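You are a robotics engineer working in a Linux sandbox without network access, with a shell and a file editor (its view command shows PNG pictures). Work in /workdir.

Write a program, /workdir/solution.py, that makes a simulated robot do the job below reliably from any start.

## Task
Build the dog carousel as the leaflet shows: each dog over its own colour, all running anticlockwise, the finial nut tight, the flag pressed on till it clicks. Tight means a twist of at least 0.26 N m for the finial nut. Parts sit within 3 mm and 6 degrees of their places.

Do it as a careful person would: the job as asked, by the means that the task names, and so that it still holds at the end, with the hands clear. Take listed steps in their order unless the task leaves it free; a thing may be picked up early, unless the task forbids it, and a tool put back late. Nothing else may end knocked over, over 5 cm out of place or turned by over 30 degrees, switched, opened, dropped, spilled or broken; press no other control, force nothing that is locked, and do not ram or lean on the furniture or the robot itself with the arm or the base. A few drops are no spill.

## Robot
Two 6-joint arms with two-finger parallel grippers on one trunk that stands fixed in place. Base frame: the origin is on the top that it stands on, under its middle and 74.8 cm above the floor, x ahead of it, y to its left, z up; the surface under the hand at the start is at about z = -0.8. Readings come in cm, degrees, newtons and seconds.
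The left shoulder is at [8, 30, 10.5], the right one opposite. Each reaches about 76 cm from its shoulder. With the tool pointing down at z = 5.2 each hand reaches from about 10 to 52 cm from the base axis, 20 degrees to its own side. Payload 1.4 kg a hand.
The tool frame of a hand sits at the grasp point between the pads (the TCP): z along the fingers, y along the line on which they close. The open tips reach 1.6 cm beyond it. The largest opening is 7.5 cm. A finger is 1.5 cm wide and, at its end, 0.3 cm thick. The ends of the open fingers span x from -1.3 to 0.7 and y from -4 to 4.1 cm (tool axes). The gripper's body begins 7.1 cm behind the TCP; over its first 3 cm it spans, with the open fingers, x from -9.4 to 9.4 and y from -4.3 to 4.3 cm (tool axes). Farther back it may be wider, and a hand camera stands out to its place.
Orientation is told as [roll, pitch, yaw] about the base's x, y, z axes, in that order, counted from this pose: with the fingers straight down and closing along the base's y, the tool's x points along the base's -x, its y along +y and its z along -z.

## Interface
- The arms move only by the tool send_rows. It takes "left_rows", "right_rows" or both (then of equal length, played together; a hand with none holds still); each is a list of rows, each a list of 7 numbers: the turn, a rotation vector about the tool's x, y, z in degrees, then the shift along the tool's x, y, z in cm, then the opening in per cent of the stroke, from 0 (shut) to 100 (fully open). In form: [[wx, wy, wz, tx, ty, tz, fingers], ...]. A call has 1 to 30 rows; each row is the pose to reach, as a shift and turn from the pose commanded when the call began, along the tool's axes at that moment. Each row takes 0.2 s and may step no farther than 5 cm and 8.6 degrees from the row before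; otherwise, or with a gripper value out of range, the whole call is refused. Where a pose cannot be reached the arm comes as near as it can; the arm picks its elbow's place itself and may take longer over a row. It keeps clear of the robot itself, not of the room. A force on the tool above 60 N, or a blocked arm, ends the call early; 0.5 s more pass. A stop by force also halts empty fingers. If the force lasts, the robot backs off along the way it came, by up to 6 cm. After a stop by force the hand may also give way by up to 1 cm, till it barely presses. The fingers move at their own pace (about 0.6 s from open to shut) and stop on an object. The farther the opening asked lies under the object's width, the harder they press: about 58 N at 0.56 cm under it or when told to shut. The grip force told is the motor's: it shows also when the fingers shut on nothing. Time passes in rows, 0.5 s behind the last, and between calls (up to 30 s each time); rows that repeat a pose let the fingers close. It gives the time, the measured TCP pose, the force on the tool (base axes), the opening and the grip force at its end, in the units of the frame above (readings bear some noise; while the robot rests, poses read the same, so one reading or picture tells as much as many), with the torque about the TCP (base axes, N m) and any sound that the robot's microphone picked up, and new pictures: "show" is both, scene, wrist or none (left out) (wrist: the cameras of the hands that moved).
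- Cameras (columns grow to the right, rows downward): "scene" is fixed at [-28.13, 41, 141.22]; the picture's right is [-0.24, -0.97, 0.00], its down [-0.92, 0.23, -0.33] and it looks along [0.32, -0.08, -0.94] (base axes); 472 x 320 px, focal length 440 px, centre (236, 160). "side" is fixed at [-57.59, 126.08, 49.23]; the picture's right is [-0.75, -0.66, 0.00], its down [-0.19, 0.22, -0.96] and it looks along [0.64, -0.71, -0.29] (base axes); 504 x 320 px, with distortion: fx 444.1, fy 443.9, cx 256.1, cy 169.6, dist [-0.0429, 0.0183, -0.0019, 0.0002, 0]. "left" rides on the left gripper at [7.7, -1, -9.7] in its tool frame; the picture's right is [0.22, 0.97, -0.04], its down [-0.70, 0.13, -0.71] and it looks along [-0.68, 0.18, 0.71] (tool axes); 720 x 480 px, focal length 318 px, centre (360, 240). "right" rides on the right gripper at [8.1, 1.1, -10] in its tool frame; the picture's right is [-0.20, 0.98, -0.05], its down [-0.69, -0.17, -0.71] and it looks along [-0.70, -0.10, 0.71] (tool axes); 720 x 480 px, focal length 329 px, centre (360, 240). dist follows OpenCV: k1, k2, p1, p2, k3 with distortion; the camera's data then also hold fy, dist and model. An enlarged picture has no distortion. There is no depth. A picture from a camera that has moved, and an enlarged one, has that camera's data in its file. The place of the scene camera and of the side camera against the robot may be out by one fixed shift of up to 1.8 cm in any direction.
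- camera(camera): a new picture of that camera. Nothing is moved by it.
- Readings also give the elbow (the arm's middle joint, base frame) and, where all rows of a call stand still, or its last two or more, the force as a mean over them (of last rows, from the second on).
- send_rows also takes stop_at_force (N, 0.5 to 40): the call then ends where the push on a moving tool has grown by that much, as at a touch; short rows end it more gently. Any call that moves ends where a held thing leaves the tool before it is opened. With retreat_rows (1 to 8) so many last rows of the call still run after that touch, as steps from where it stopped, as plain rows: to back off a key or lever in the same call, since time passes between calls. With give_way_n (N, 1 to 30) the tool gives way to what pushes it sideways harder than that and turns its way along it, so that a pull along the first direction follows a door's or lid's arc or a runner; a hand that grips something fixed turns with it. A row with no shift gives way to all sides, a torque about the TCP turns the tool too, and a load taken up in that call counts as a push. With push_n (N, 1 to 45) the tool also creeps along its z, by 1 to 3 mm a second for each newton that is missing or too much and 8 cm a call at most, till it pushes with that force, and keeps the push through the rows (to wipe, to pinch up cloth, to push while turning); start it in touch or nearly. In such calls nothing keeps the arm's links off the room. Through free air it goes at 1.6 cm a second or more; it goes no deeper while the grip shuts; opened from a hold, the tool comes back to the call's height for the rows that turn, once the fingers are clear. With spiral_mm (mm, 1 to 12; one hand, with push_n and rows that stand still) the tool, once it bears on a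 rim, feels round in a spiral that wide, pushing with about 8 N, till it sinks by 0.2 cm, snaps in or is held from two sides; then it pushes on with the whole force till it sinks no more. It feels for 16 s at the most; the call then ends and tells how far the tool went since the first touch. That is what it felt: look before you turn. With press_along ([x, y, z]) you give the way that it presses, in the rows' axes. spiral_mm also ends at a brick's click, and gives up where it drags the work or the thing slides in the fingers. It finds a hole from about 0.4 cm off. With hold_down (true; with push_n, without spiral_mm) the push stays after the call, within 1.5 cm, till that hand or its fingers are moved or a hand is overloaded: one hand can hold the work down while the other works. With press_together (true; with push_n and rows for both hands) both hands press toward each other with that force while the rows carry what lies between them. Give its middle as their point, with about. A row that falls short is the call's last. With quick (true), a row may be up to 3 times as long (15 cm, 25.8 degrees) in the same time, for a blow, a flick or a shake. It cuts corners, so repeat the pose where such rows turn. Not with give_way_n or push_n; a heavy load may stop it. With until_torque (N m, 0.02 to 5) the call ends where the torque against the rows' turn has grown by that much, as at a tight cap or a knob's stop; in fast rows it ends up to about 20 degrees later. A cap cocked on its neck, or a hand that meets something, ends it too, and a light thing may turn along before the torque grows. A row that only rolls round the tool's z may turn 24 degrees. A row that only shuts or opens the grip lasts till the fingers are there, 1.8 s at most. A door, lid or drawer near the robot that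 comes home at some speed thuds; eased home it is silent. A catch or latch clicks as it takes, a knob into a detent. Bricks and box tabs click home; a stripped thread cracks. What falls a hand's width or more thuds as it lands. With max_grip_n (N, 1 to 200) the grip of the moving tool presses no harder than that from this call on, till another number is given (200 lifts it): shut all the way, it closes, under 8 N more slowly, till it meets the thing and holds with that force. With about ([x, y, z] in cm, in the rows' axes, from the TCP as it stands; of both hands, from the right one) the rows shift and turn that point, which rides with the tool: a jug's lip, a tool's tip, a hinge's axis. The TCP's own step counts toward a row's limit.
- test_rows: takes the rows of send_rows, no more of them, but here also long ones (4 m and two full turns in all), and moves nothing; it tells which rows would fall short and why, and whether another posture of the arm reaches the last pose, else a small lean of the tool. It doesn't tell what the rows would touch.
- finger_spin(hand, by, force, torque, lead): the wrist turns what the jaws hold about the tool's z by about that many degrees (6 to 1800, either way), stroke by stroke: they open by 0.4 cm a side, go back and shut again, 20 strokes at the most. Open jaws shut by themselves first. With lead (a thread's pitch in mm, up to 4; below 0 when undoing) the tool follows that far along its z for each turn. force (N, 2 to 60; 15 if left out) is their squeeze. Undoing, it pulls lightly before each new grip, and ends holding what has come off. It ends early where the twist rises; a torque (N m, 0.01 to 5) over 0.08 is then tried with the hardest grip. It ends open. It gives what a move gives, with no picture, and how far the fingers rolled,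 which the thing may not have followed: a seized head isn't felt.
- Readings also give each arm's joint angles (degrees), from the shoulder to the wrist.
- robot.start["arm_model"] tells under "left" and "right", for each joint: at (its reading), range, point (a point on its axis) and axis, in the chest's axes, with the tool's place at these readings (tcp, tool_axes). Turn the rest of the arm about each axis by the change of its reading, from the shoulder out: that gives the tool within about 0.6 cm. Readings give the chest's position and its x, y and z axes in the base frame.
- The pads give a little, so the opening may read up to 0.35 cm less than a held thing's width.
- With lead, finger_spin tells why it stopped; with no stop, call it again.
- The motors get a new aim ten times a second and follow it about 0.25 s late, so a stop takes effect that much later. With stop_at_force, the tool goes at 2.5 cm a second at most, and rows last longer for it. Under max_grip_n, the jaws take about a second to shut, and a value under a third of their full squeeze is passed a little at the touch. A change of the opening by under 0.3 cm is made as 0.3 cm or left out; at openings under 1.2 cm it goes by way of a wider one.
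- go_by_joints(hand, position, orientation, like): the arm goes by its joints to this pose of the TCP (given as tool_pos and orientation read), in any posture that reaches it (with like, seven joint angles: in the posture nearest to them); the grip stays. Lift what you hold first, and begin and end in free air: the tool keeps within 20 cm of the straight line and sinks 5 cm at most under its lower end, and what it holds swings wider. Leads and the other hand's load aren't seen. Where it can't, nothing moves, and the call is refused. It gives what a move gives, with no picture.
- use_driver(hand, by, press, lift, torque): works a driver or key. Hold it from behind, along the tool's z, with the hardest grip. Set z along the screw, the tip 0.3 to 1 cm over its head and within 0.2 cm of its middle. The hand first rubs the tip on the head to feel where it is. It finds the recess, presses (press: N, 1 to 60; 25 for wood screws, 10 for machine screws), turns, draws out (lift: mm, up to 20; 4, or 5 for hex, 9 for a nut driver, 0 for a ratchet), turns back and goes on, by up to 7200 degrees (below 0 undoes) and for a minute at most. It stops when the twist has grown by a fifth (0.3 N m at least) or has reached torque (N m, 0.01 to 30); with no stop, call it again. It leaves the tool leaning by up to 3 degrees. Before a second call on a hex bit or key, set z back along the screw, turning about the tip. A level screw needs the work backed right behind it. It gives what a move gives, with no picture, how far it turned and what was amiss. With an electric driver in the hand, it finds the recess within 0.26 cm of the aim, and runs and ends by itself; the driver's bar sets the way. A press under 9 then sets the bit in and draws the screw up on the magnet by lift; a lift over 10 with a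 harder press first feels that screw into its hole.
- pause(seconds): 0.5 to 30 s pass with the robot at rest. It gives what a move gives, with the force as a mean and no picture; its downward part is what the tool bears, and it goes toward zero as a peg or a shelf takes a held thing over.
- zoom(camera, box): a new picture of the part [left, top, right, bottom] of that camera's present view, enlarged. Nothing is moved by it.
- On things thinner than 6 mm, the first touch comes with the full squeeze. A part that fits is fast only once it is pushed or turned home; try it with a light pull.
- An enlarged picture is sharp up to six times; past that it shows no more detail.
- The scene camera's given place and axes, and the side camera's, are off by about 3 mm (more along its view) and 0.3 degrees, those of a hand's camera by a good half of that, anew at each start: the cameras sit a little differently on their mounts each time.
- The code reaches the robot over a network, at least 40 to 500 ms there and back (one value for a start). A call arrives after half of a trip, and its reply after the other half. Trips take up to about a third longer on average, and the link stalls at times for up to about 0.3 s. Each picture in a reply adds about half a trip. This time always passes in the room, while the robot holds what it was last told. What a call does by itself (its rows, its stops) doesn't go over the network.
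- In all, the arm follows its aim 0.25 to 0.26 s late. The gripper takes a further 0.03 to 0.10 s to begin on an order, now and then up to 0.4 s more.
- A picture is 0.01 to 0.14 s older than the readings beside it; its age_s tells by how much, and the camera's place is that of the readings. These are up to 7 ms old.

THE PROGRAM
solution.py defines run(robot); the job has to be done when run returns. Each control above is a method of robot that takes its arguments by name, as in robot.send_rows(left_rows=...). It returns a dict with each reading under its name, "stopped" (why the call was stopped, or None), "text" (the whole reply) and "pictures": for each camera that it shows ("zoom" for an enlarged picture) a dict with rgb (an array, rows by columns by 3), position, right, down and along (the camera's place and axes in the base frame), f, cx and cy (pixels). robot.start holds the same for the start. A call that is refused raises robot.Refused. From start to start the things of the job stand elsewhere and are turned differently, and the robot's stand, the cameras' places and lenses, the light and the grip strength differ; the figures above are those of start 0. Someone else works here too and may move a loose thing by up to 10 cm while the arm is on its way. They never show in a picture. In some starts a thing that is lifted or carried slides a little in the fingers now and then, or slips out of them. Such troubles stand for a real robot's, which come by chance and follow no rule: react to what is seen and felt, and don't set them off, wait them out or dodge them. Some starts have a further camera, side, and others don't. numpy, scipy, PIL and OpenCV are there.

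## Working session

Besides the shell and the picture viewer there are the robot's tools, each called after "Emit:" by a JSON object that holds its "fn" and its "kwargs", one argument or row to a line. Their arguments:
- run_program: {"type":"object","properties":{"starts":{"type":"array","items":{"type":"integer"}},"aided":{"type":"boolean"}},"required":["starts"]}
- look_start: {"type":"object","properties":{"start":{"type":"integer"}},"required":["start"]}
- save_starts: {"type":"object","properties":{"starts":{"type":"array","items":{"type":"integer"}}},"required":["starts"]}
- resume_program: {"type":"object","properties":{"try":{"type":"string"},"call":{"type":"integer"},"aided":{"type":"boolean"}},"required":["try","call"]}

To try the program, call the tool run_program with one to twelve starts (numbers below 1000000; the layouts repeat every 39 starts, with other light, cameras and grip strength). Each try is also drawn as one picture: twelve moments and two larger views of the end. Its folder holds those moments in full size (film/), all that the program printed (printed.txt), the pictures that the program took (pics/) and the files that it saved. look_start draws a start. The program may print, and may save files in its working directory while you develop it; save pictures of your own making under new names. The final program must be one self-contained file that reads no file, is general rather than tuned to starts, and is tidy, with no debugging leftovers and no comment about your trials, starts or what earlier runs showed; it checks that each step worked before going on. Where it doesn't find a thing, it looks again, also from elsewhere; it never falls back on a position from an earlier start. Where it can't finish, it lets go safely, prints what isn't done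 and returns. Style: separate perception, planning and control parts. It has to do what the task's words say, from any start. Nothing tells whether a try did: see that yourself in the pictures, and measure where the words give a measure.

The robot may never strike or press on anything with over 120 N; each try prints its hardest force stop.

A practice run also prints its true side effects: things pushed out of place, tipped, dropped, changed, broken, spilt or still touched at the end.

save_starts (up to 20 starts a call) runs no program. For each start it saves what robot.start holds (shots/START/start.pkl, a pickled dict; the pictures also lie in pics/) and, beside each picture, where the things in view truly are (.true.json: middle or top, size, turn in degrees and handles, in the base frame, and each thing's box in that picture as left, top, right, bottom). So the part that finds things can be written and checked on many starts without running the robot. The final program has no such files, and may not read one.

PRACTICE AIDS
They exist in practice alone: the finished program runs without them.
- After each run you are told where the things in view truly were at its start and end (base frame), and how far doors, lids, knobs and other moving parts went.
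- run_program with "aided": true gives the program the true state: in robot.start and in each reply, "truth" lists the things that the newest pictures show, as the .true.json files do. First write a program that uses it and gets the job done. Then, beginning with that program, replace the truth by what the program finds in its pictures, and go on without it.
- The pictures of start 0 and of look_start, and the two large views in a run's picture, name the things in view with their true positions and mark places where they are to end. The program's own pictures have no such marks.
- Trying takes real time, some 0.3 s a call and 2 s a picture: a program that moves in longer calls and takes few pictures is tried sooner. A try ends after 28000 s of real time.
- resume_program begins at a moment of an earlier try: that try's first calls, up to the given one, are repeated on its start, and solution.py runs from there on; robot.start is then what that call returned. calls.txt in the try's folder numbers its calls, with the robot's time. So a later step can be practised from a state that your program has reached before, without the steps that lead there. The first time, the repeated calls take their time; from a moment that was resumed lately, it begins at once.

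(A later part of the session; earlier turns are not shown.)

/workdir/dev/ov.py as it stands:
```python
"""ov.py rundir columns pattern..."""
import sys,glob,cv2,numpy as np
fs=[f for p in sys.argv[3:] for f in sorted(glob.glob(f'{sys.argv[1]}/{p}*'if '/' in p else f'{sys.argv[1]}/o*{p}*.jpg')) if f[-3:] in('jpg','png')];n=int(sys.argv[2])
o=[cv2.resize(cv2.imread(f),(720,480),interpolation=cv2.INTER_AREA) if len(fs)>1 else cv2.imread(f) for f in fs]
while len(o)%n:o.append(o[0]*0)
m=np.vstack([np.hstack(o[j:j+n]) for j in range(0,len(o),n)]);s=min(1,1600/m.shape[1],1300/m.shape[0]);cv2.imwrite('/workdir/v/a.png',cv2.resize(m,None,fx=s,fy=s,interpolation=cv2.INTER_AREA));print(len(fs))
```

```bash
cd /workdir && cat src/c_fit.py
```

```text
# ======================================================================================
# Perception: fitting the shapes to pictures
# ======================================================================================

def hue_of(rgb):
    """Hue (degrees), saturation and value of colours."""
    r, g, b = rgb[..., 0], rgb[..., 1], rgb[..., 2]
    value = np.maximum(np.maximum(r, g), b)
    saturation = (value - np.minimum(np.minimum(r, g), b)) / (value + 6.0)
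    return np.degrees(np.arctan2(0.866 * (g - b), r - (g + b) / 2)), saturation, value


def ramp(x, zero, one):
    return np.clip((x - zero) / (one - zero), 0.0, 1.0)


class Palette:
    """One camera's colour balance, and the colour of the table top under it."""

    def __init__(self, gain=(1, 1, 1), table=None):
        self.gain, self.table = np.float32(gain) / np.float32(np.mean(gain)), table

    @classmethod
    def from_whites(cls, rgb):
        rgb = np.float32(rgb).reshape(-1, 3)
        rgb = rgb[rgb.max(1) < 250]
        return cls(1 / np.median(rgb[rgb.min(1) >= np.percentile(rgb.min(1), 92)], 0))

    def bare(self, hue, saturation):
        """How much (0 to 1) colours look like the table top."""
        if self.table is None:
            return 0 * hue
        own_hue, own, _ = hue_of(self.table)
        return np.exp(-((wrap(hue - own_hue) * own / 3.0) ** 2 + ((saturation - own) / 0.1) ** 2) ** 2)

    def likeness(self, paint, hue, saturation, value, dull=1.0):
        """How well (0 to 1) colours suit a paint.

        value is 1 at the picture's usual brightness; dull is 0 where they are too bright for the table.
        """
        name = list(PAINTS)[paint]
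        own_hue, tolerance, own = PAINTS[name]
        if name == "stripes":
            return np.maximum(*(self.likeness(PAINT[p], hue, saturation, value) for p in ("red", "cream")))
        if name == "dark":
            return ramp(value, 0.8, 0.35)
        if not tolerance:
            like = ramp(saturation, own + 0.28, own + 0.12) * ramp(value, 0.25, 0.5 if name == "steel" else 0.75)
        else:
            like = np.exp(-(wrap(hue - own_hue) / tolerance) ** 2) * ramp(value, 0.05, 0.2)
            like = like * ramp(saturation, 0.45 * own, 0.82 * own)
        if name == "wood":
            return like * ramp(saturation, own + 0.3, own + 0.15) * (1 - 0.5 * self.bare(hue, saturation))
        return like * (1 - 0.85 * dull * self.bare(hue, saturation))


class Picture:
    """A picture with its camera. frame is where the camera is believed to be; links tell how that may be off."""

    def __init__(self, data, palette, frame=None, links=(), screen=None):
        self.rgb = np.asarray(data["rgb"], np.float32) * palette.gain
        self.f, self.centre = float(data["f"]), np.array([data["cx"], data["cy"]], float) - 0.5
        self.frame = self.told(data) if frame is None else frame
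        self.palette, self.links = palette, list(links)
        self.screen = None if screen is None else np.column_stack([place(inverse(self.frame), screen[:, :3]), screen[:, 3]])
        self.size = np.array(self.rgb.shape[1::-1])
        self.level = max(float(np.percentile(self.rgb[::8, ::8].max(-1), 70)), 40.0)

    @staticmethod
    def told(data):
        axes = np.stack([data["right"], data["down"], data["along"]], 1)
        return pose(data["position"], Rotation.from_matrix(axes).as_matrix())

    def now(self):
        return moved(self.frame, self.links)

    def rest(self, links):
        """Takes the fitted pose for the believed one, with new links."""
        self.frame, self.links = self.now(), links

    def hides(self, points):
        return screened(np.zeros(3), place(inverse(self.now()), points), self.screen)

    def project(self, points):
        local = place(inverse(self.now()), points)
        return self.centre + self.f * local[..., :2] / np.maximum(local[..., 2:], 0.1), local[..., 2]

    def rays(self, pixels):
        flat = (np.asarray(pixels, float) - self.centre) / self.f
        return np.concatenate([flat, np.ones(flat.shape[:-1] + (1,))], -1) @ self.now()[:3, :3].T

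    def on_level(self, pixels, z):
        eye, rays = self.now()[:3, 3], self.rays(pixels)
        return eye + rays * (z - eye[2]) / np.minimum(rays[..., 2:], -1e-3)

    def shows(self, pixels, border=3):
        return ((pixels >= border) & (pixels <= self.size - 1 - border)).all(-1)

    def colours(self, rgb):
        hue, saturation, value = hue_of(rgb)
        return hue, saturation, value / self.level

    def sample(self, pixels):
        pixels = pixels.astype(np.float32)
        return cv2.remap(self.rgb, pixels[..., 0], pixels[..., 1], cv2.INTER_LINEAR, borderMode=cv2.BORDER_REPLICATE)


def screened(eye, points, spheres):
    """Which points are hidden from eye by the spheres (rows of x, y, z, radius)."""
    if spheres is None or not len(points):
        return np.zeros(len(points), bool)
    far = np.linalg.norm(points - eye, axis=1, keepdims=True)
    centres = spheres[:, :3] - eye
    along = (points - eye) / far @ centres.T
    return (((centres ** 2).sum(1) - along ** 2 < spheres[:, 3] ** 2) & (along > 2.5) & (along < far)).any(1)


def covered(picture, spheres):
    """Mask of the pixels that spheres cover."""
    width, height = picture.size
    grid = np.stack(np.meshgrid(np.linspace(0, width, 120), np.linspace(0, height, 80)), -1).reshape(-1, 2)
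    eye = picture.now()[:3, 3]
    mask = screened(eye, eye + 500 * picture.rays(grid), spheres).reshape(80, 120)
    return cv2.resize(np.float32(mask), (width, height)) > 0.3


class Link:
    """An unknown small motion (turn about a pivot, shift, growth) with a Gaussian prior: spread @ N(0, 1)."""

    def __init__(self, pivot, spread):
        spread = np.asarray(spread, float)
        spread = np.diag(spread) if spread.ndim == 1 else spread
        spread = np.vstack([spread, np.zeros((7 - len(spread), spread.shape[1]))])
        self.pivot, self.spread = np.array(pivot, float), spread[:, np.abs(spread).sum(0) > 0]
        self.state = np.zeros(self.spread.shape[1])

    @classmethod
    def along(cls, frame, spread):
        """A link whose spread is told in the axes of a frame."""
        return cls(frame[:3, 3], np.kron(np.eye(2), frame[:3, :3]) * spread)

    def value(self):
        return self.spread @ self.state

    def motion(self):
        v = self.value()
        return shifted(turned_about(np.eye(4), self.pivot, v[:3]), v[3:6])

    def effect(self, points):
        """Derivative of the points' places by the state."""
        arm = points - self.pivot - self.value()[3:6]
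        return (np.cross(np.radians(self.spread[:3].T), arm[:, None]).transpose(0, 2, 1) + self.spread[3:6]
                + arm[:, :, None] * self.spread[6])


def moved(frame, links):
    for link in reversed(links):
        frame = link.motion() @ frame
    return frame


class Figure:
    """A part as it is expected in pictures. One that is not fitted only hides what lies behind it."""

    def __init__(self, kind, frame, scale, links=(), fitted=True):
        self.kind, self.frame, self.scale, self.links, self.fitted = kind, frame, scale, list(links), fitted
        self.expected = self.found = self.merit = 0

    def now(self):
        return moved(self.frame, self.links)

    def size(self):
        return self.scale * (1 + sum(link.value()[6] for link in self.links))

    def support(self):
        """The share of its expected edges that the last fit found."""
        return self.found / max(self.expected, 8)

    def surfaces(self, eye):
        frame, size = self.now(), self.size()
        local = place(inverse(frame), eye) / size
        return [(surface, offset, local - offset, frame, size) for surface, offset in SHAPES[self.kind]]


def cast(figures, eye, rays):
    """Depth, paint and figure index of what each ray meets first."""
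    depth, paint, owner = np.full(len(rays), np.inf), np.full(len(rays), NOTHING), np.full(len(rays), -1)
    directions = unit(rays)
    for index, figure in enumerate(figures):
        for surface, offset, local, frame, size in figure.surfaces(eye):
            middle = place(frame, (surface.middle + offset) * size) - eye
            near = np.flatnonzero(middle @ middle - (directions @ middle) ** 2 < (surface.bound * size) ** 2)
            if len(near):
                t, colour = surface.hit(local, rays[near] @ frame[:3, :3] / size)
                closer = t < depth[near]
                depth[near[closer]], paint[near[closer]], owner[near[closer]] = t[closer], colour[closer], index
    return depth, paint, owner


class Edges:
    """The visible borders between different paints that the figures should show in a picture."""

    def __init__(self, picture, figures):
        self.picture, self.figures = picture, figures
        eye = picture.now()[:3, 3]
        local, tangents, owner = [], [], []
        for index, figure in enumerate(figures):
            for surface, offset, own_eye, frame, _ in figure.surfaces(eye) if figure.fitted else []:
                step = np.clip(6 * norm(own_eye - surface.middle) / picture.f, 0.06 + surface.bound / 100, 0.35)
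                points, along = surface.edges(own_eye, step)
                local.append(points + offset)
                tangents.append(along @ frame[:3, :3].T)
                owner.append(np.full(len(points), index))
        self.local, self.owner, tangents = np.vstack(local), np.concatenate(owner), np.vstack(tangents)
        points = self.points()
        pixels, depth = picture.project(points)
        keep = np.flatnonzero(picture.shows(pixels) & (depth > 2))
        keep = keep[~picture.hides(points[keep])]
        along = unit(picture.project(points[keep] + 0.01 * tangents[keep])[0] - pixels[keep])
        normal = along[:, ::-1] * [1, -1]
        apart = np.maximum(1.3, 0.03 * picture.f / depth[keep])[:, None]
        (d0, p0, o0), (d1, p1, o1) = (cast(figures, eye, picture.rays(pixels[keep] + s * apart * normal)) for s in (-1, 1))
        front = np.maximum(*(cast(figures, eye, picture.rays(pixels[keep] + s * apart * normal))[0] for s in (-0.4, 0.4)))
        good = (p0 != p1) & (front > depth[keep] - 0.05) & ((o0 == self.owner[keep]) | (o1 == self.owner[keep]))
        self.local, self.owner = self.local[keep[good]], self.owner[keep[good]]
        self.normal, self.paints = normal[good], np.stack([p0, p1], 1)[good]

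    def points(self):
        out = np.zeros_like(self.local)
        for index in np.unique(self.owner):
            figure = self.figures[index]
            out[self.owner == index] = place(figure.now(), self.local[self.owner == index] * figure.size())
        return out

    def linearised(self, links):
        """Pixels of the edge points, their depths, and the pixels' derivatives by all states."""
        points = self.points()
        pixels, depth = self.picture.project(points)
        blocks = []
        for link in links:
            sign = np.array([link in f.links for f in self.figures], float)[self.owner] - (link in self.picture.links)
            blocks.append(link.effect(points) * sign[:, None, None])
        motion = self.picture.now()[:3, :3].T @ np.concatenate(blocks, 2)
        lean = (pixels - self.picture.centre)[:, :, None]
        return pixels, depth, (self.picture.f * motion[:, :2] - lean * motion[:, 2:]) / depth[:, None, None]

    def contrast(self, candidates, blur):
        """For sets of edge pixels, how well the paints on both sides of the edges suit the picture."""
        shrink = max(1.0, blur / 1.5)
        small = cv2.resize(self.picture.rgb, None, fx=1 / shrink, fy=1 / shrink, interpolation=cv2.INTER_AREA)
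        colours = self.picture.colours(small)
        maps = np.zeros((len(PAINT) + 1,) + small.shape[:2], np.float32)
        for paint in np.unique(self.paints[self.paints != NOTHING]):
            like = self.picture.palette.likeness(paint, *colours).astype(np.float32)
            maps[paint] = cv2.GaussianBlur(like, (0, 0), 0.7 * blur / shrink)
        pick, pixels = candidates
        total = 0.0
        for sign in (-1, 1):
            at = ((pixels + sign * blur * self.normal[pick] + 0.5) / shrink).astype(int)
            x, y = np.clip(at[..., 0], 0, small.shape[1] - 1), np.clip(at[..., 1], 0, small.shape[0] - 1)
            total = total + sign * (maps[self.paints[pick, 1], y, x] - maps[self.paints[pick, 0], y, x])
        return total.mean(-1)

    def search(self, pixels, reach):
        """Offset along its normal, and strength (0 to 1), of the best border near each edge pixel."""
        span = int(reach) + 4
        offsets = np.arange(-span, span + 1)
        line = pixels[:, None] + offsets[:, None] * self.normal[:, None]
        side = (self.normal[:, ::-1] * [1, -1])[:, None]
        rgb = sum(self.picture.sample(line + k * side) for k in (-1.5, 0, 1.5)) / 3
        smooth = ndimage.gaussian_filter1d(rgb, 0.7, axis=1)
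        change = smooth[:, 4:-2] - smooth[:, 2:-4]
        change = change - 0.5 * change.mean(-1, keepdims=True)
        slope = np.linalg.norm(change, axis=-1)
        colours = self.picture.colours(smooth)
        like = np.zeros((2,) + rgb.shape[:2])
        for k, paint in itertools.product((0, 1), np.unique(self.paints[self.paints != NOTHING])):
            rows = self.paints[:, k] == paint
            like[k, rows] = self.picture.palette.likeness(paint, *(c[rows] for c in colours))
        before = np.where(self.paints[:, :1] == NOTHING, 1 - 0.6 * like[1], like[0])[:, :-6]
        after = np.where(self.paints[:, 1:] == NOTHING, 1 - 0.6 * like[0], like[1])[:, 6:]
        strength = slope ** 2 / (slope ** 2 + (0.05 * self.picture.level) ** 2) * np.sqrt(before * after + 0.003)
        peak = (slope[:, 1:-1] >= slope[:, :-2]) & (slope[:, 1:-1] >= slope[:, 2:])
        score = strength[:, 1:-1] * peak * slope[:, 1:-1] ** 0.3 * np.exp(-0.7 * (offsets[4:-4] / reach) ** 2)
        rows, best = np.arange(len(pixels)), score.argmax(1) + 1
        left, top, right = (slope[rows, best + k] for k in (-1, 0, 1))
        fraction = np.clip(0.5 * (right - left) / np.maximum(2 * top - left - right, 1e-6), -0.5, 0.5)
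        return offsets[best + 3] + fraction, strength[rows, best] * peak[rows, best - 1]


class Fit:
    """Moves links until the figures' edges lie on those in the pictures."""

    def __init__(self, pictures, figures):
        self.pictures, self.figures = pictures, figures
        self.links = list({id(k): k for item in pictures + figures for k in item.links}.values())
        self.cuts = np.cumsum([len(link.state) for link in self.links])
        self.information = np.zeros((self.cuts[-1],) * 2)

    def state(self):
        return np.concatenate([link.state for link in self.links])

    def set_state(self, state):
        for link, part in zip(self.links, np.split(state, self.cuts[:-1])):
            link.state = part.copy()

    def edges(self):
        return [e for e in (Edges(p, self.figures) for p in self.pictures) if len(e.owner) >= 4]

    def explore(self, rounds, count, only=()):
        """Random search within the priors of all links or of some, from coarse to fine, for where the colours agree."""
        random, root = np.random.default_rng(0), np.eye(self.cuts[-1])
        if only:
            chosen = np.concatenate([[link in only] * len(link.state) for link in self.links])
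            root = np.diag(np.where(chosen, 1.5, 0.02))
            self.set_state(np.where(chosen, 0.0, self.state()))
        for _ in range(rounds):
            state, views = self.state(), self.edges()
            steps = np.vstack([0 * state, random.normal(size=(count, len(state))) @ root.T])
            score, scatter = -0.002 * ((state + steps) ** 2).sum(1), 0.0
            for edges in views:
                pixels, _, slope = edges.linearised(self.links)
                pick = random.permutation(len(pixels))[:200]
                shifts = (slope[pick] @ steps.T).transpose(2, 0, 1)
                scatter = max(scatter, shifts.std())
                blur = float(np.clip(0.3 * shifts.std(), 1.5, max(0.25 * pixels.std(0).max(), 1.5)))
                score = score + edges.contrast((pick, pixels[pick] + shifts), blur) / len(views)
            best = steps[np.argsort(-score)[:30]]
            self.set_state(state + best[0])
            if scatter < 3.0:
                break
            away = best - best[0]
            root = np.linalg.cholesky(0.5 * away.T @ away / len(best) + 0.02 * root @ root.T)
        return self

    def refine(self, reaches=(8, 5, 3, 2.5)):
        """Robust least squares on the distances to the borders found near the expected edges."""
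        for reach in reaches:
            views, start = self.edges(), self.state()
            for figure in self.figures:
                figure.expected = figure.found = 0
            if not views:
                break
            rows, misses, weights, slack, noise = [], [], [], [], []
            for edges in views:
                pixels, depth, slope = edges.linearised(self.links)
                fine = np.hypot(1.0, 0.015 * edges.picture.f / depth)
                miss, strength = edges.search(pixels, reach * float(np.median(fine)))
                rows.append((edges.normal[:, :, None] * slope).sum(1))
                misses.append(miss)
                weights.append(strength)
                slack.append(fine)
                noise.append(0.35 * fine * max(1.0, math.sqrt(strength.sum() / 40)))
            rows, miss, strength, slack, noise = (np.concatenate(x) for x in (rows, misses, weights, slack, noise))
            step = 0 * start
            for width in np.geomspace(0.8 * reach, max(0.2 * reach, 0.6), 6):
                left = (miss - rows @ step) / slack
                weight = strength / (1 + (left / width) ** 2) ** 2 / noise ** 2
                self.information = rows.T @ (weight[:, None] * rows)
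                step = np.linalg.solve(self.information + np.eye(len(start)), rows.T @ (weight * miss) - start)
            self.set_state(start + step)
            agree = (np.abs(miss - rows @ step) < 1.3 * slack) & (strength > 0.2)
            owner = np.concatenate([edges.owner for edges in views])
            for index, figure in enumerate(self.figures):
                figure.expected, figure.found = int((owner == index).sum()), int(agree[owner == index].sum())
        return self


def support_of(figures):
    return sum(figure.found for figure in figures) / max(sum(figure.expected for figure in figures), 8)


def sliding(kind, frame, scale, angle, distance):
    """The freedom of a thing to slide and turn on the table."""
    pivot = place(frame, middle_of(kind) * scale)
    return Link(pivot, [0, 0, 0 if is_round(kind, frame) else angle, distance, distance, 0])
```

```bash
cd /workdir && python3 dev/yaw.py runs/033_* 2>&1 | cut -c1-200; cat dev/yaw.py dev/tr.py
```

```text
runs/033_start13
   red 924:-9 1309:-7 1457:-5 1803:-1
   orange 856:8 863:10 1830:8 1834:3 1837:-1 1840:-3 1987:-1
   yellow 796:0
   green 743:13 1493:11
   blue 661:0
   purple
runs/033_start16
   red 874:-9 1583:-11 1743:-9 1750:-7 1751:-5 1760:-3 1764:3 1818:5 1873:1
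   orange 819:8 1583:6 1796:-3 1915:-1 1918:2
   yellow 765:1 767:4
   green 667:8 1003:4 1004:-10 1024:-4 1048:6 1075:-2 1076:-6 1985:-3 1990:0
   blue 600:1
   purple
runs/033_start17
   red 780:-9 1297:-7 1513:-4 1520:-2 1523:1
   orange 728:7 1543:5 1552:2
   yellow 674:1 1640:3
   green 610:12 616:40 879:35 882:17 886:5 887:-2 1289:-4 1601:-2 1602:2
   blue 554:0 1337:-2
   purple
runs/033_start20
   red 874:-9 1414:-7 1678:-5 1682:1
   orange 806:8 1488:6 1708:4 1716:2 1721:0 1724:-3
   yellow 750:1
   green 701:12 980:9 985:7 988:4 993:2 1279:4 1616:6 1762:4 1765:1
   blue 653:1 1465:3
   purple
runs/033_start21
   red 873:-8 968:-11 1199:-9
   orange 826:8 1314:6
   yellow 774:0
   green 683:12 968:-8 1026:-2 1029:1 1227:3
   blue 631:0 632:-2 1325:-4 1466:-6
   purple
runs/033_start22
   red 819:-8 878:1 1237:3 1521:5
   orange 766:8 1746:6 1753:4 1756:-2 1887:0
   yellow 716:1 878:12 1260:10 1784:8 1785:6 1795:0
   green 656:11 878:17 939:10 943:8 946:4 949:0
   blue 595:0 878:-11 1816:-8 1820:-4 1824:-2 1831:3
   purple
runs/033_start24
   red 834:-8 1555:-6 1559:-4 1568:1 1569:4
   orange 748:8 753:6
   yellow 670:1
   green 619:12 936:9 940:5 946:1
   blue 542:1
   purple
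runs/033_start25
   red
   orange
   yellow
   green
   blue
   purple
runs/033_start26
   red 874:-9 1686:-6 1687:-4 1696:-1
   orange 826:7 1722:3 1726:0 1730:-2
   yellow 780:-1 1177:1
   green 727:11 985:8 986:4 989:1
   blue 678:-1
   purple
runs/033_start27
   red 963:-8 1263:-10
   orange 886:7 889:9 1888:7
   yellow 817:1 1536:-1 2013:-3
   green 740:12 1073:10 1081:-1 1365:-3
   blue 687:1 1263:-1 1667:-3 2020:-5
   purple
Traceback (most recent call last):
  File "/workdir/dev/yaw.py", line 5, in <module>
    L=pickle.load(open(d+'/calls.pkl','rb'));last={};hist={k:[] for k in DOGS}
                  ~~~~^^^^^^^^^^^^^^^^^^^^^
FileNotFoundError: [Errno 2] No such file or directory: 'runs/033_start28/calls.pkl'
"""yaw.py DIR.. : true yaw errors of the dogs over time, and final placement errors"""
import pickle,sys,numpy as np
DOGS=("red","orange","yellow","green","blue","purple")
for d in sys.argv[1:]:
    L=pickle.load(open(d+'/calls.pkl','rb'));last={};hist={k:[] for k in DOGS}
    for n,name,kw,r in L:
        T={t['name']:t for t in r.get('truth') or []}
        if 'carousel deck' not in T: continue
        D=T['carousel deck']
        for k,c in enumerate(DOGS):
            t=T.get(c+' card dog')
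            if not t: continue
            p=np.array(t['centre'])-D['centre']
            if np.hypot(*p[:2])>7 or p[2]>0.5: continue
            e=(t['yaw']-D['yaw']-60*k+180)%360-180
            if not hist[c] or abs(e-hist[c][-1][1])>1.7: hist[c].append((n,round(e,1)))
    print(d)
    for c in DOGS: print('  ',c,*[f"{n}:{e:g}" for n,e in hist[c][-9:]])
"""truth changes over a run"""
import pickle,sys,numpy as np
last={}
for n,name,kw,r in pickle.load(open(sys.argv[1]+'/calls.pkl','rb')):
    for t in r.get('truth') or []:
        k=t['name']
        if 'pole' in k or (len(sys.argv)>2 and not any(w in k for w in sys.argv[2:])):continue
        v=np.array([*t['centre'],t['yaw']/10,t['foot_top_z'][0]])
        if k not in last or np.abs(v-last[k]).max()>.14: print(n,k,t['centre'],t['yaw'],t['foot_top_z']);last[k]=v
```

```bash
cd /workdir && d=runs/033_start25; dev/lg $d 'TROUBLE|LOSE|plan |ADVANCE|measure|lower|  >|find|watcher' 200 | sed -n 1,100p
```

```text
16 find rack [17.48 64.46 .4]y89 foot [-3.37 67.37 .4]y0 column [9.82 64.9 .4]y0 blue [22.23 34.65 .4]y-168 green [4.18 50.33 .4]y-73 yellow [43.98 46.69 .4]y-89 orange [19.45 46.96 .4]y-68 red [12.97
66 == ADVANCE foot 
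66 plan foot [-3.56 67.45 .4]y0 left w4.7 lean28 q[-105. 11. 119. 21. 93. -4.] drop9.7 c1.4 
84 watcher (array([71., 11., 113., -1., 93., -105.]), array([2.38, -47.14, 3.59]))
86 measure foot .83 n159 g1 p2 d[.18 .68 .01 -.1 -.08 .05] deck 586/642[-.07 .08 -.03] hand[-.1 .06 .15]
91 measure foot .79 n162 g1 p2 d[.09 .04 -. -. . -.] deck 628/698[.05 .03 -.] hand[-.09 . .1]
112 lower 17 calls, short -.03 F[2.4 3. 3.]
120 lower 8 calls, short -.00 F[2.5 1.5 1.2]
121 > send_rows heard: thud
124 == ADVANCE foot deck
124 == ADVANCE column 
124 plan column [9.69 64.97 .4]y0 left w3.2 lean28 q[-92. 11. 106. 55. 65. -79.] drop4.1 c1.0 
142 watcher (array([68., 42., 59., 4., 83., -103.]), array([9.52, -31.83, 10.01]))
144 measure column .87 n272 g1 p2 d[-.01 .21 .02 -.14 -.11 .08] deck 487/507[-.07 .07 -.03] hand[-.11 .03 .27]
152 measure column .86 n271 g1 p2 d[-.02 -.05 -. . -. .] deck 479/504[-.02 .01 -.01] hand[-.04 .01 .23]
174 lower 18 calls, short -.05 F[2.3 1.8 2.5]
193 lower 19 calls, short -.01 F[2.9 2.7 2.1]
197 == ADVANCE column deck
197 == ADVANCE pole rack
197 plan pole [15.75 60.78 .87]y92 left w0.7 lean10 q[-72. 8. 98. 63. 93. -.] drop0.0 c0.7 
202 !! LOSE rack locate sure
202 !! TROUBLE the pole is not where it was
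204 == ADVANCE pole rack
216 find rack [17.42 64.46 .4]y90
223 == ADVANCE pole rack
223 plan pole [15.41 68.35 .87]y91 left w0.7 lean10 q[-76. 24. 76. 68. 93. -4.] drop0.0 c0.6 
242 watcher (array([57., 58., 40., 5., 64., -89.]), array([15.03, -33.53, 19.37]))
244 measure pole .75 n276 g1 p2 d[-.42 .12 -. -.09 -.13 -.04] deck 606/689[.27 -.07 -.04] hand[.03 .02 .22]
251 measure pole .76 n278 g1 p2 d[.05 -.03 -. .01 .01 -.01] deck 623/694[.23 -.06 .01] hand[.09 -.09 .19]
268 lower 14 calls, short .95 F[-1.8 -2.4 -1.2]
271 measure pole .75 n277 g1 p2 d[-.04 .03 . -. -.01 .] deck 621/694[.15 -.04 .01] hand[.07 -.07 .2]
286 lower 12 calls, short -.01 F[4.1 3.1 1.4]
290 lower 4 calls, short .20 F[-3.4 -3. -1.5]
294 == ADVANCE pole deck
294 == ADVANCE pole rack
294 plan pole [19.43 68.19 .87]y90 left w0.7 lean10 q[-70. 27. 77. 65. 94. .] drop0.0 c0.2 
311 watcher (array([57., 58., 40., 5., 64., -89.]), array([19.58, -36.75, 19.37]))
313 measure pole .63 n216 g1 p2 d[-.24 .11 -.01 -.01 .03 -.11] deck 463/686[.2 .04 .02] hand[-.11 -.05 .13]
319 measure pole .62 n216 g1 p2 d[-.18 -.01 -. -. -.02 .01] deck 461/685[.31 .02 .01] hand[-.1 -.04 .13]
335 lower 10 calls, short 1.81 F[-1. 1.3 2.9]
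338 measure pole .60 n219 g1 p2 d[-. .11 . -.02 -.01 .01] deck 458/684[.17 .02 .01] hand[-.07 -.01 .18]
352 lower 8 calls, short 1.83 F[-2.1 -2.3 2.4]
355 measure pole .58 n219 g1 p2 d[.12 .3 . -.04 .01 .01] deck 468/683[.11 .01 .01] hand[-.03 -.02 .19]
369 lower 8 calls, short 1.86 F[. -.3 3.1]
371 watcher (array([61., 17., 115., -19., 61., 69.]), array([-18.29, -48.96, 16.05]))
373 measure pole .50 n117 g1 p2 d[.37 .21 .01 -.02 .03 .02] deck 458/692[.05 . .] hand[-.03 . .22]
377 measure pole .56 n117 g1 p2 d[-.04 -.11 -. .01 -. -.01] deck 458/691[.03 -. .01] hand[-. -.01 .21]
391 lower 8 calls, short 1.86 F[3.5 4.6 9.7]
394 measure pole .51 n117 g1 p2 d[.09 .21 . -.03 .01 .] deck 464/693[-.07 .02 -.01] hand[-.04 .02 .26]
410 lower 10 calls, short 1.89 F[-.3 1.4 9.2]
413 measure pole .45 n119 g1 p2 d[-.02 .11 -. -. .01 -.02] deck 453/694[.02 -. -.] hand[-. . .28]
427 lower 8 calls, short 1.84 F[-.1 -.4 10.]
428 !! TROUBLE the pole does not go into its place
430 == ADVANCE pole held
430 plan pole [29.42 58.64 2.82]y69t2.6 left w0.7 lean6 q[-69. 35. 64. 75. 97. 2.] drop0.0 c0.2 
431 watcher (array([61., 17., 115., -19., 61., 69.]), array([-18.3 , -49.02, 16.05]))
433 measure pole .69 n106 g1 p2 d[.13 -.88 -.01 .11 .04 -.01] deck 440/676[.4 -.12 .03] hand[.05 -.02 .36]
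441 measure pole .69 n108 g1 p2 d[.22 -1.14 -.02 .16 .04 -.] deck 413/676[.42 -.12 .05] hand[.17 -.1 -.05]
444 !! TROUBLE the left arm was stopped
446 == ADVANCE pole held
446 plan pole [31.39 59.89 4.24]y113t4.8 left w0.7 lean6 q[-69. 35. 64. 75. 97. 2.] drop0.0 c1.1 
447 watcher (array([61., 17., 115., -19., 61., 69.]), array([-17.96, -49.1 , 16.06]))
449 measure pole .60 n161 g1 p2 d[-.87 .7 -.02 -.11 -.11 .] deck 481/714[-.19 .13 -.01] hand[-.16 .01 .23]
457 measure pole .60 n153 g1 p2 d[-.56 .36 .01 -.07 -.09 -.] deck 496/722[-.73 .1 -.01] hand[-.06 -.03 .5]
461 !! TROUBLE the left arm was stopped
463 == ADVANCE pole held
463 plan pole [29.58 59.72 6.21]y144t2.1 left w0.7 lean6 q[-69. 35. 64. 75. 97. 2.] drop0.0 c1.4 
465 watcher (array([66., 61., 40., -6., 95., -89.]), array([13.54, -36.89, 19.26]))
467 measure pole .50 n209 g1 p2 d[-.55 .62 -. -.13 -.07 .05] deck 448/636[-.12 -.01 .02] hand[.04 -.04 .18]
475 measure pole .50 n210 g1 p2 d[-.79 .56 -.01 -.08 -.13 .01] deck 441/626[-.09 . .02] hand[.01 -.06 .44]
479 !! TROUBLE the left arm was stopped
481 == ADVANCE pole held
481 plan pole [29.66 59.57 5.73]y9t1.7 left w0.7 lean6 q[-69. 35. 64. 75. 97. 2.] drop0.0 c2.2 
483 watcher (array([61., 58., 42., 4., 65., -89.]), array([16.17, -34.25, 17.84]))
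485 measure pole .51 n226 g1 p2 d[.05 .91 .01 -.12 -.01 -.01] deck 455/652[-.1 -.03 .02] hand[.06 -.04 .19]
493 measure pole .52 n238 g1 p2 d[-1.12 1.36 . -.22 -.21 .04] deck 451/656[.27 -.05 .03] hand[.07 -.11 .42]
496 !! TROUBLE the left arm was stopped
498 == ADVANCE pole held
498 plan pole [30.13 59.65 6.65]y53t2.7 left w0.7 lean6 q[-69. 35. 64. 75. 97. 2.] drop0.0 c3.0 
499 watcher (array([61., 58., 41., 4., 65., -89.]), array([16.28, -34.3 , 17.85]))
501 measure pole .52 n229 g1 p2 d[-.55 3.6 .01 -.5 -.05 .02] deck 466/677[-.13 .04 -.02] hand[-.05 .02 .2]
509 measure pole .27 n232 g1 p2 d[.01 1.16 .04 -.25 -.02 -.12] deck 465/671[-.15 .03 -.01] hand[-.06 .02 .44]
509 find_in_hand pole .63 n298 g1 p2 d[-.6 4.05 .01 -1.01 -.46 .25] hand[.08 -.2 -.16]
509 measure pole .54 n229 g1 p2 d[-1.07 2.82 -. .06 .01 -.31] deck 462/668[-.16 .06 -.02] hand[-.04 .02 .44]
509 !! TROUBLE the pole has shifted in the fingers
511 == ADVANCE pole held
511 plan pole [29.06 59.26 4.23]y24t7.4 left w0.7 lean6 q[-69. 35. 64. 75. 97. 2.] drop0.0 c3.0 
512 watcher (array([61., 58., 42., 4., 65., -89.]), array([16.13, -34.27, 17.86]))
514 measure pole .68 n231 g1 p2 d[-.98 .4 -.04 -.09 -.06 -.05] deck 347/580[.44 -.01 .01] hand[-.03 .04 .36]
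522 measure pole .64 n234 g1 p2 d[-1.98 -.11 -.09 .02 -.3 .01] deck 349/575[.4 -.06 .02] hand[.12 -.02 .57]
526 !! TROUBLE the left arm was stopped
528 == ADVANCE pole held
528 plan pole [30.9 61.37 6.56]y113t4.9 left w0.7 lean6 q[-69. 35. 64. 75. 97. 2.] drop0.0 c0.0 RELAY [18.63 65.81 1.69]y93t23.8
539 lower 4 calls, short -.09 F[2.3 5.8 1.4]
541 == ADVANCE pole 
541 plan pole [18.57 65.68 .4]y91 left w0.7 lean10 q[-71. 20. 83. 69. 100. 44.] drop0.0 c2.7 
544 !! LOSE rack check sure
544 !! TROUBLE something has been moved
546 == ADVANCE pole rack
558 !! LOSE pole check sure
```

View /workdir/runs/033_start25/film.png

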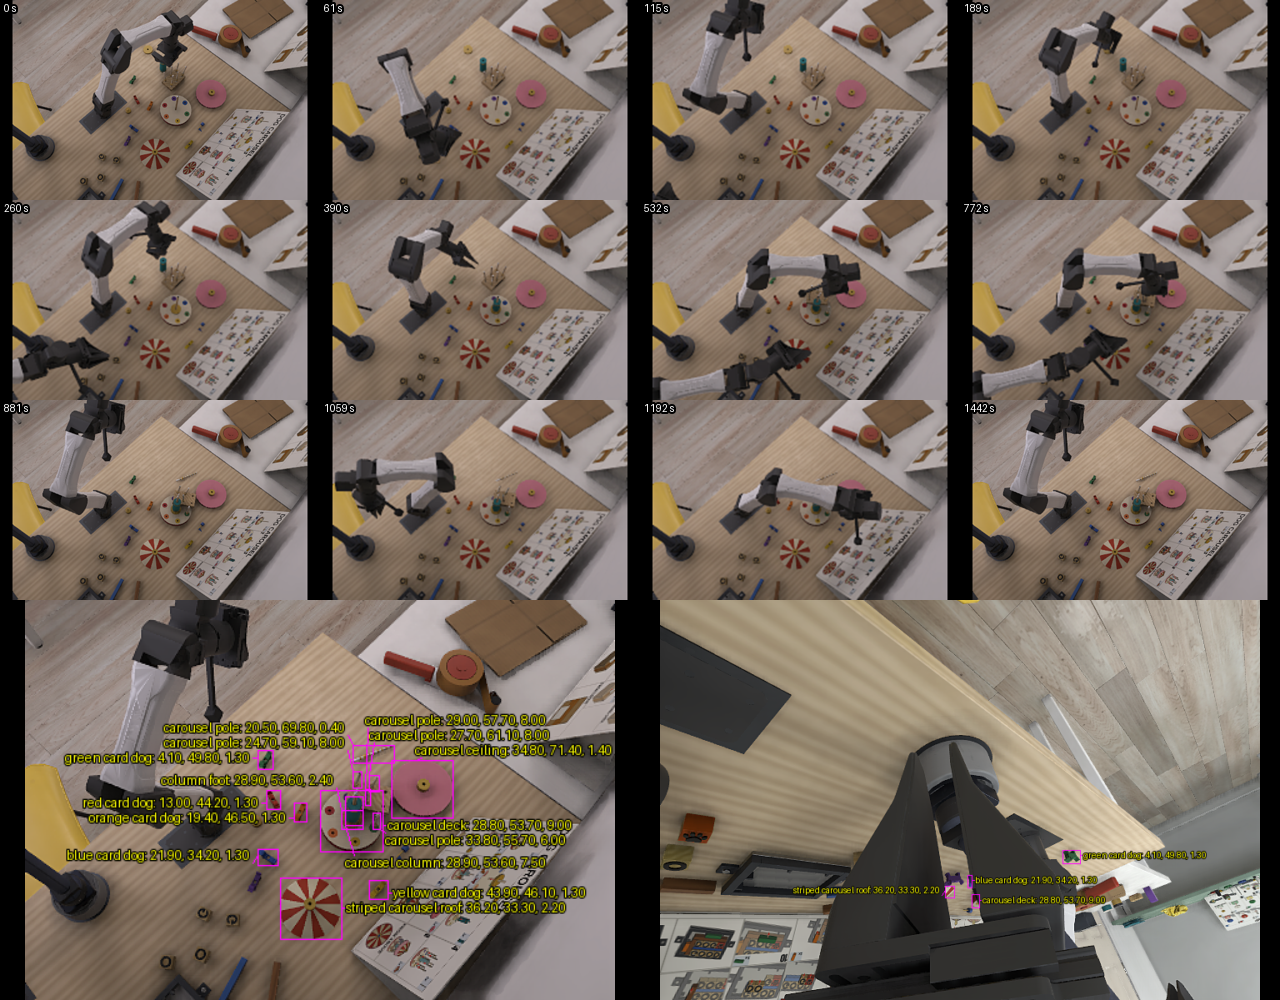

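```bash
cd /workdir && d=runs/033_start25; dev/lg $d '.' 200 | awk '($1>=197 && $1<=203) || ($1>=294 && $1<=313)'; dev/mvs $d 300 311 | cut -c1-200; python3 dev/ov.py $d 2 0202_ref 0313_mea 0294_ins_pole_1
```

```text
197 _refit deck .85 n912 g1 p2 d[. . .01 .08 -.07 .] hand[.02 -. .18]
197 inspect column .90 n238 g1 p2 d[-.05 .02 -. .03 .02 .06] seat[-164.86 .06]
197 == ADVANCE column deck
197 == ADVANCE pole rack
197 plan pole [15.75 60.78 .87]y92 left w0.7 lean10 q[-72. 8. 98. 63. 93. -.] drop0.0 c0.7 
202 _refit rack .26 n685 g1 p1 d[. . -2.46 .05 .25 .] hand[-.01 -.06 -.02]
202 !! LOSE rack locate sure
202 !! TROUBLE the pole is not where it was
294 _refit deck .75 n1363 g1 p2 d[. . -.46 -.07 -.05 .] hand[-.06 . .19]
294 inspect pole .74 n319 g1 p2 d[-.2 .44 . -. . -.06] seat[-45.59 -.06]
294 == ADVANCE pole deck
294 == ADVANCE pole rack
294 plan pole [19.43 68.19 .87]y90 left w0.7 lean10 q[-70. 27. 77. 65. 94. .] drop0.0 c0.2 
298 _refit rack .40 n248 g1 p1 d[. . .63 -.16 -.05 .] hand[.04 .01 -.11]
298 inspect pole .77 n123 g1 p1 d[-4.45 4.51 -. -.03 -. .05] hand[-.03 -.03 -.03]
302 _refit rack .79 n435 g1 p1 d[. . .24 .11 -.02 .] hand[-.03 .01 -.13]
302 inspect pole .86 n120 g1 p1 d[-.04 .16 . -.01 -.01 -.] hand[-.02 -. -.12]
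308 shut .57 22.4
311 watcher (array([57., 58., 40., 5., 64., -89.]), array([19.58, -36.75, 19.37]))
313 register deck .64 n1066 g1 p1 d[. . . . . .] hand[-.04 -.32 -.45]
313 measure pole .63 n216 g1 p2 d[-.24 .11 -.01 -.01 .03 -.11] deck 463/686[.2 .04 .02] hand[-.11 -.05 .13]
300 l 4 at [19.71 68.38 11.01] trail [-.09 .18 .34] e[-.09 -.05 -.43] F [2.5 7.2 3.] w 2.37
301 l 1 at [19.78 68.42 11.36] trail [.06 .39 .64] e[-.02 -.01 -.08] F [-2.7 -4.6 -3.9] w 2.37
303 l 2 at [19.77 68.39 9.97] trail [.07 .19 .44] e[-.14 -.06 -.25] F [-.1 .8 -.9] w 2.37
304 l 1 at [19.91 68.46 10.04] trail [.14 .41 .87] e[. .02 -.18] F [-1.7 -3.1 -2.1] w 2.37
305 l 1 at [19.86 68.56 9.96] trail [.09 .11 .41] e[-.03 .09 .11] F [-.5 -1.4 -.6] w 2.37
306 l 1 at [19.96 68.49 9.91] trail [.12 -.03 -.16] e[.06 .02 .06] F [.4 1.2 1.] w 2.37
307 l 1 at [19.85 68.5 9.88] trail [-.04 -.15 -.22] e[-.04 .02 .02] F [-.4 -.5 -.2] w 2.37
308 l 4 at [19.85 68.49 9.87] trail [-.04 -.14 -.21] err F [-1.3 -2. .7] w .57
309 l 4 at [19.91 68.72 13.45] trail [-.07 -.16 -.04] e[.05 .23 .08] F [-4.3 -8. -4.] w .57
310 l 1 at [19.93 68.72 13.46] trail [-.1 -.14 -.01] e[.02 -. .01] F [-1.9 -6.2 -4.9] w .57
311 l 8 at [29.24 59.02 12.85] trail [.19 -.23 .37] err F [3.2 5. 2.1] w .57
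4
```

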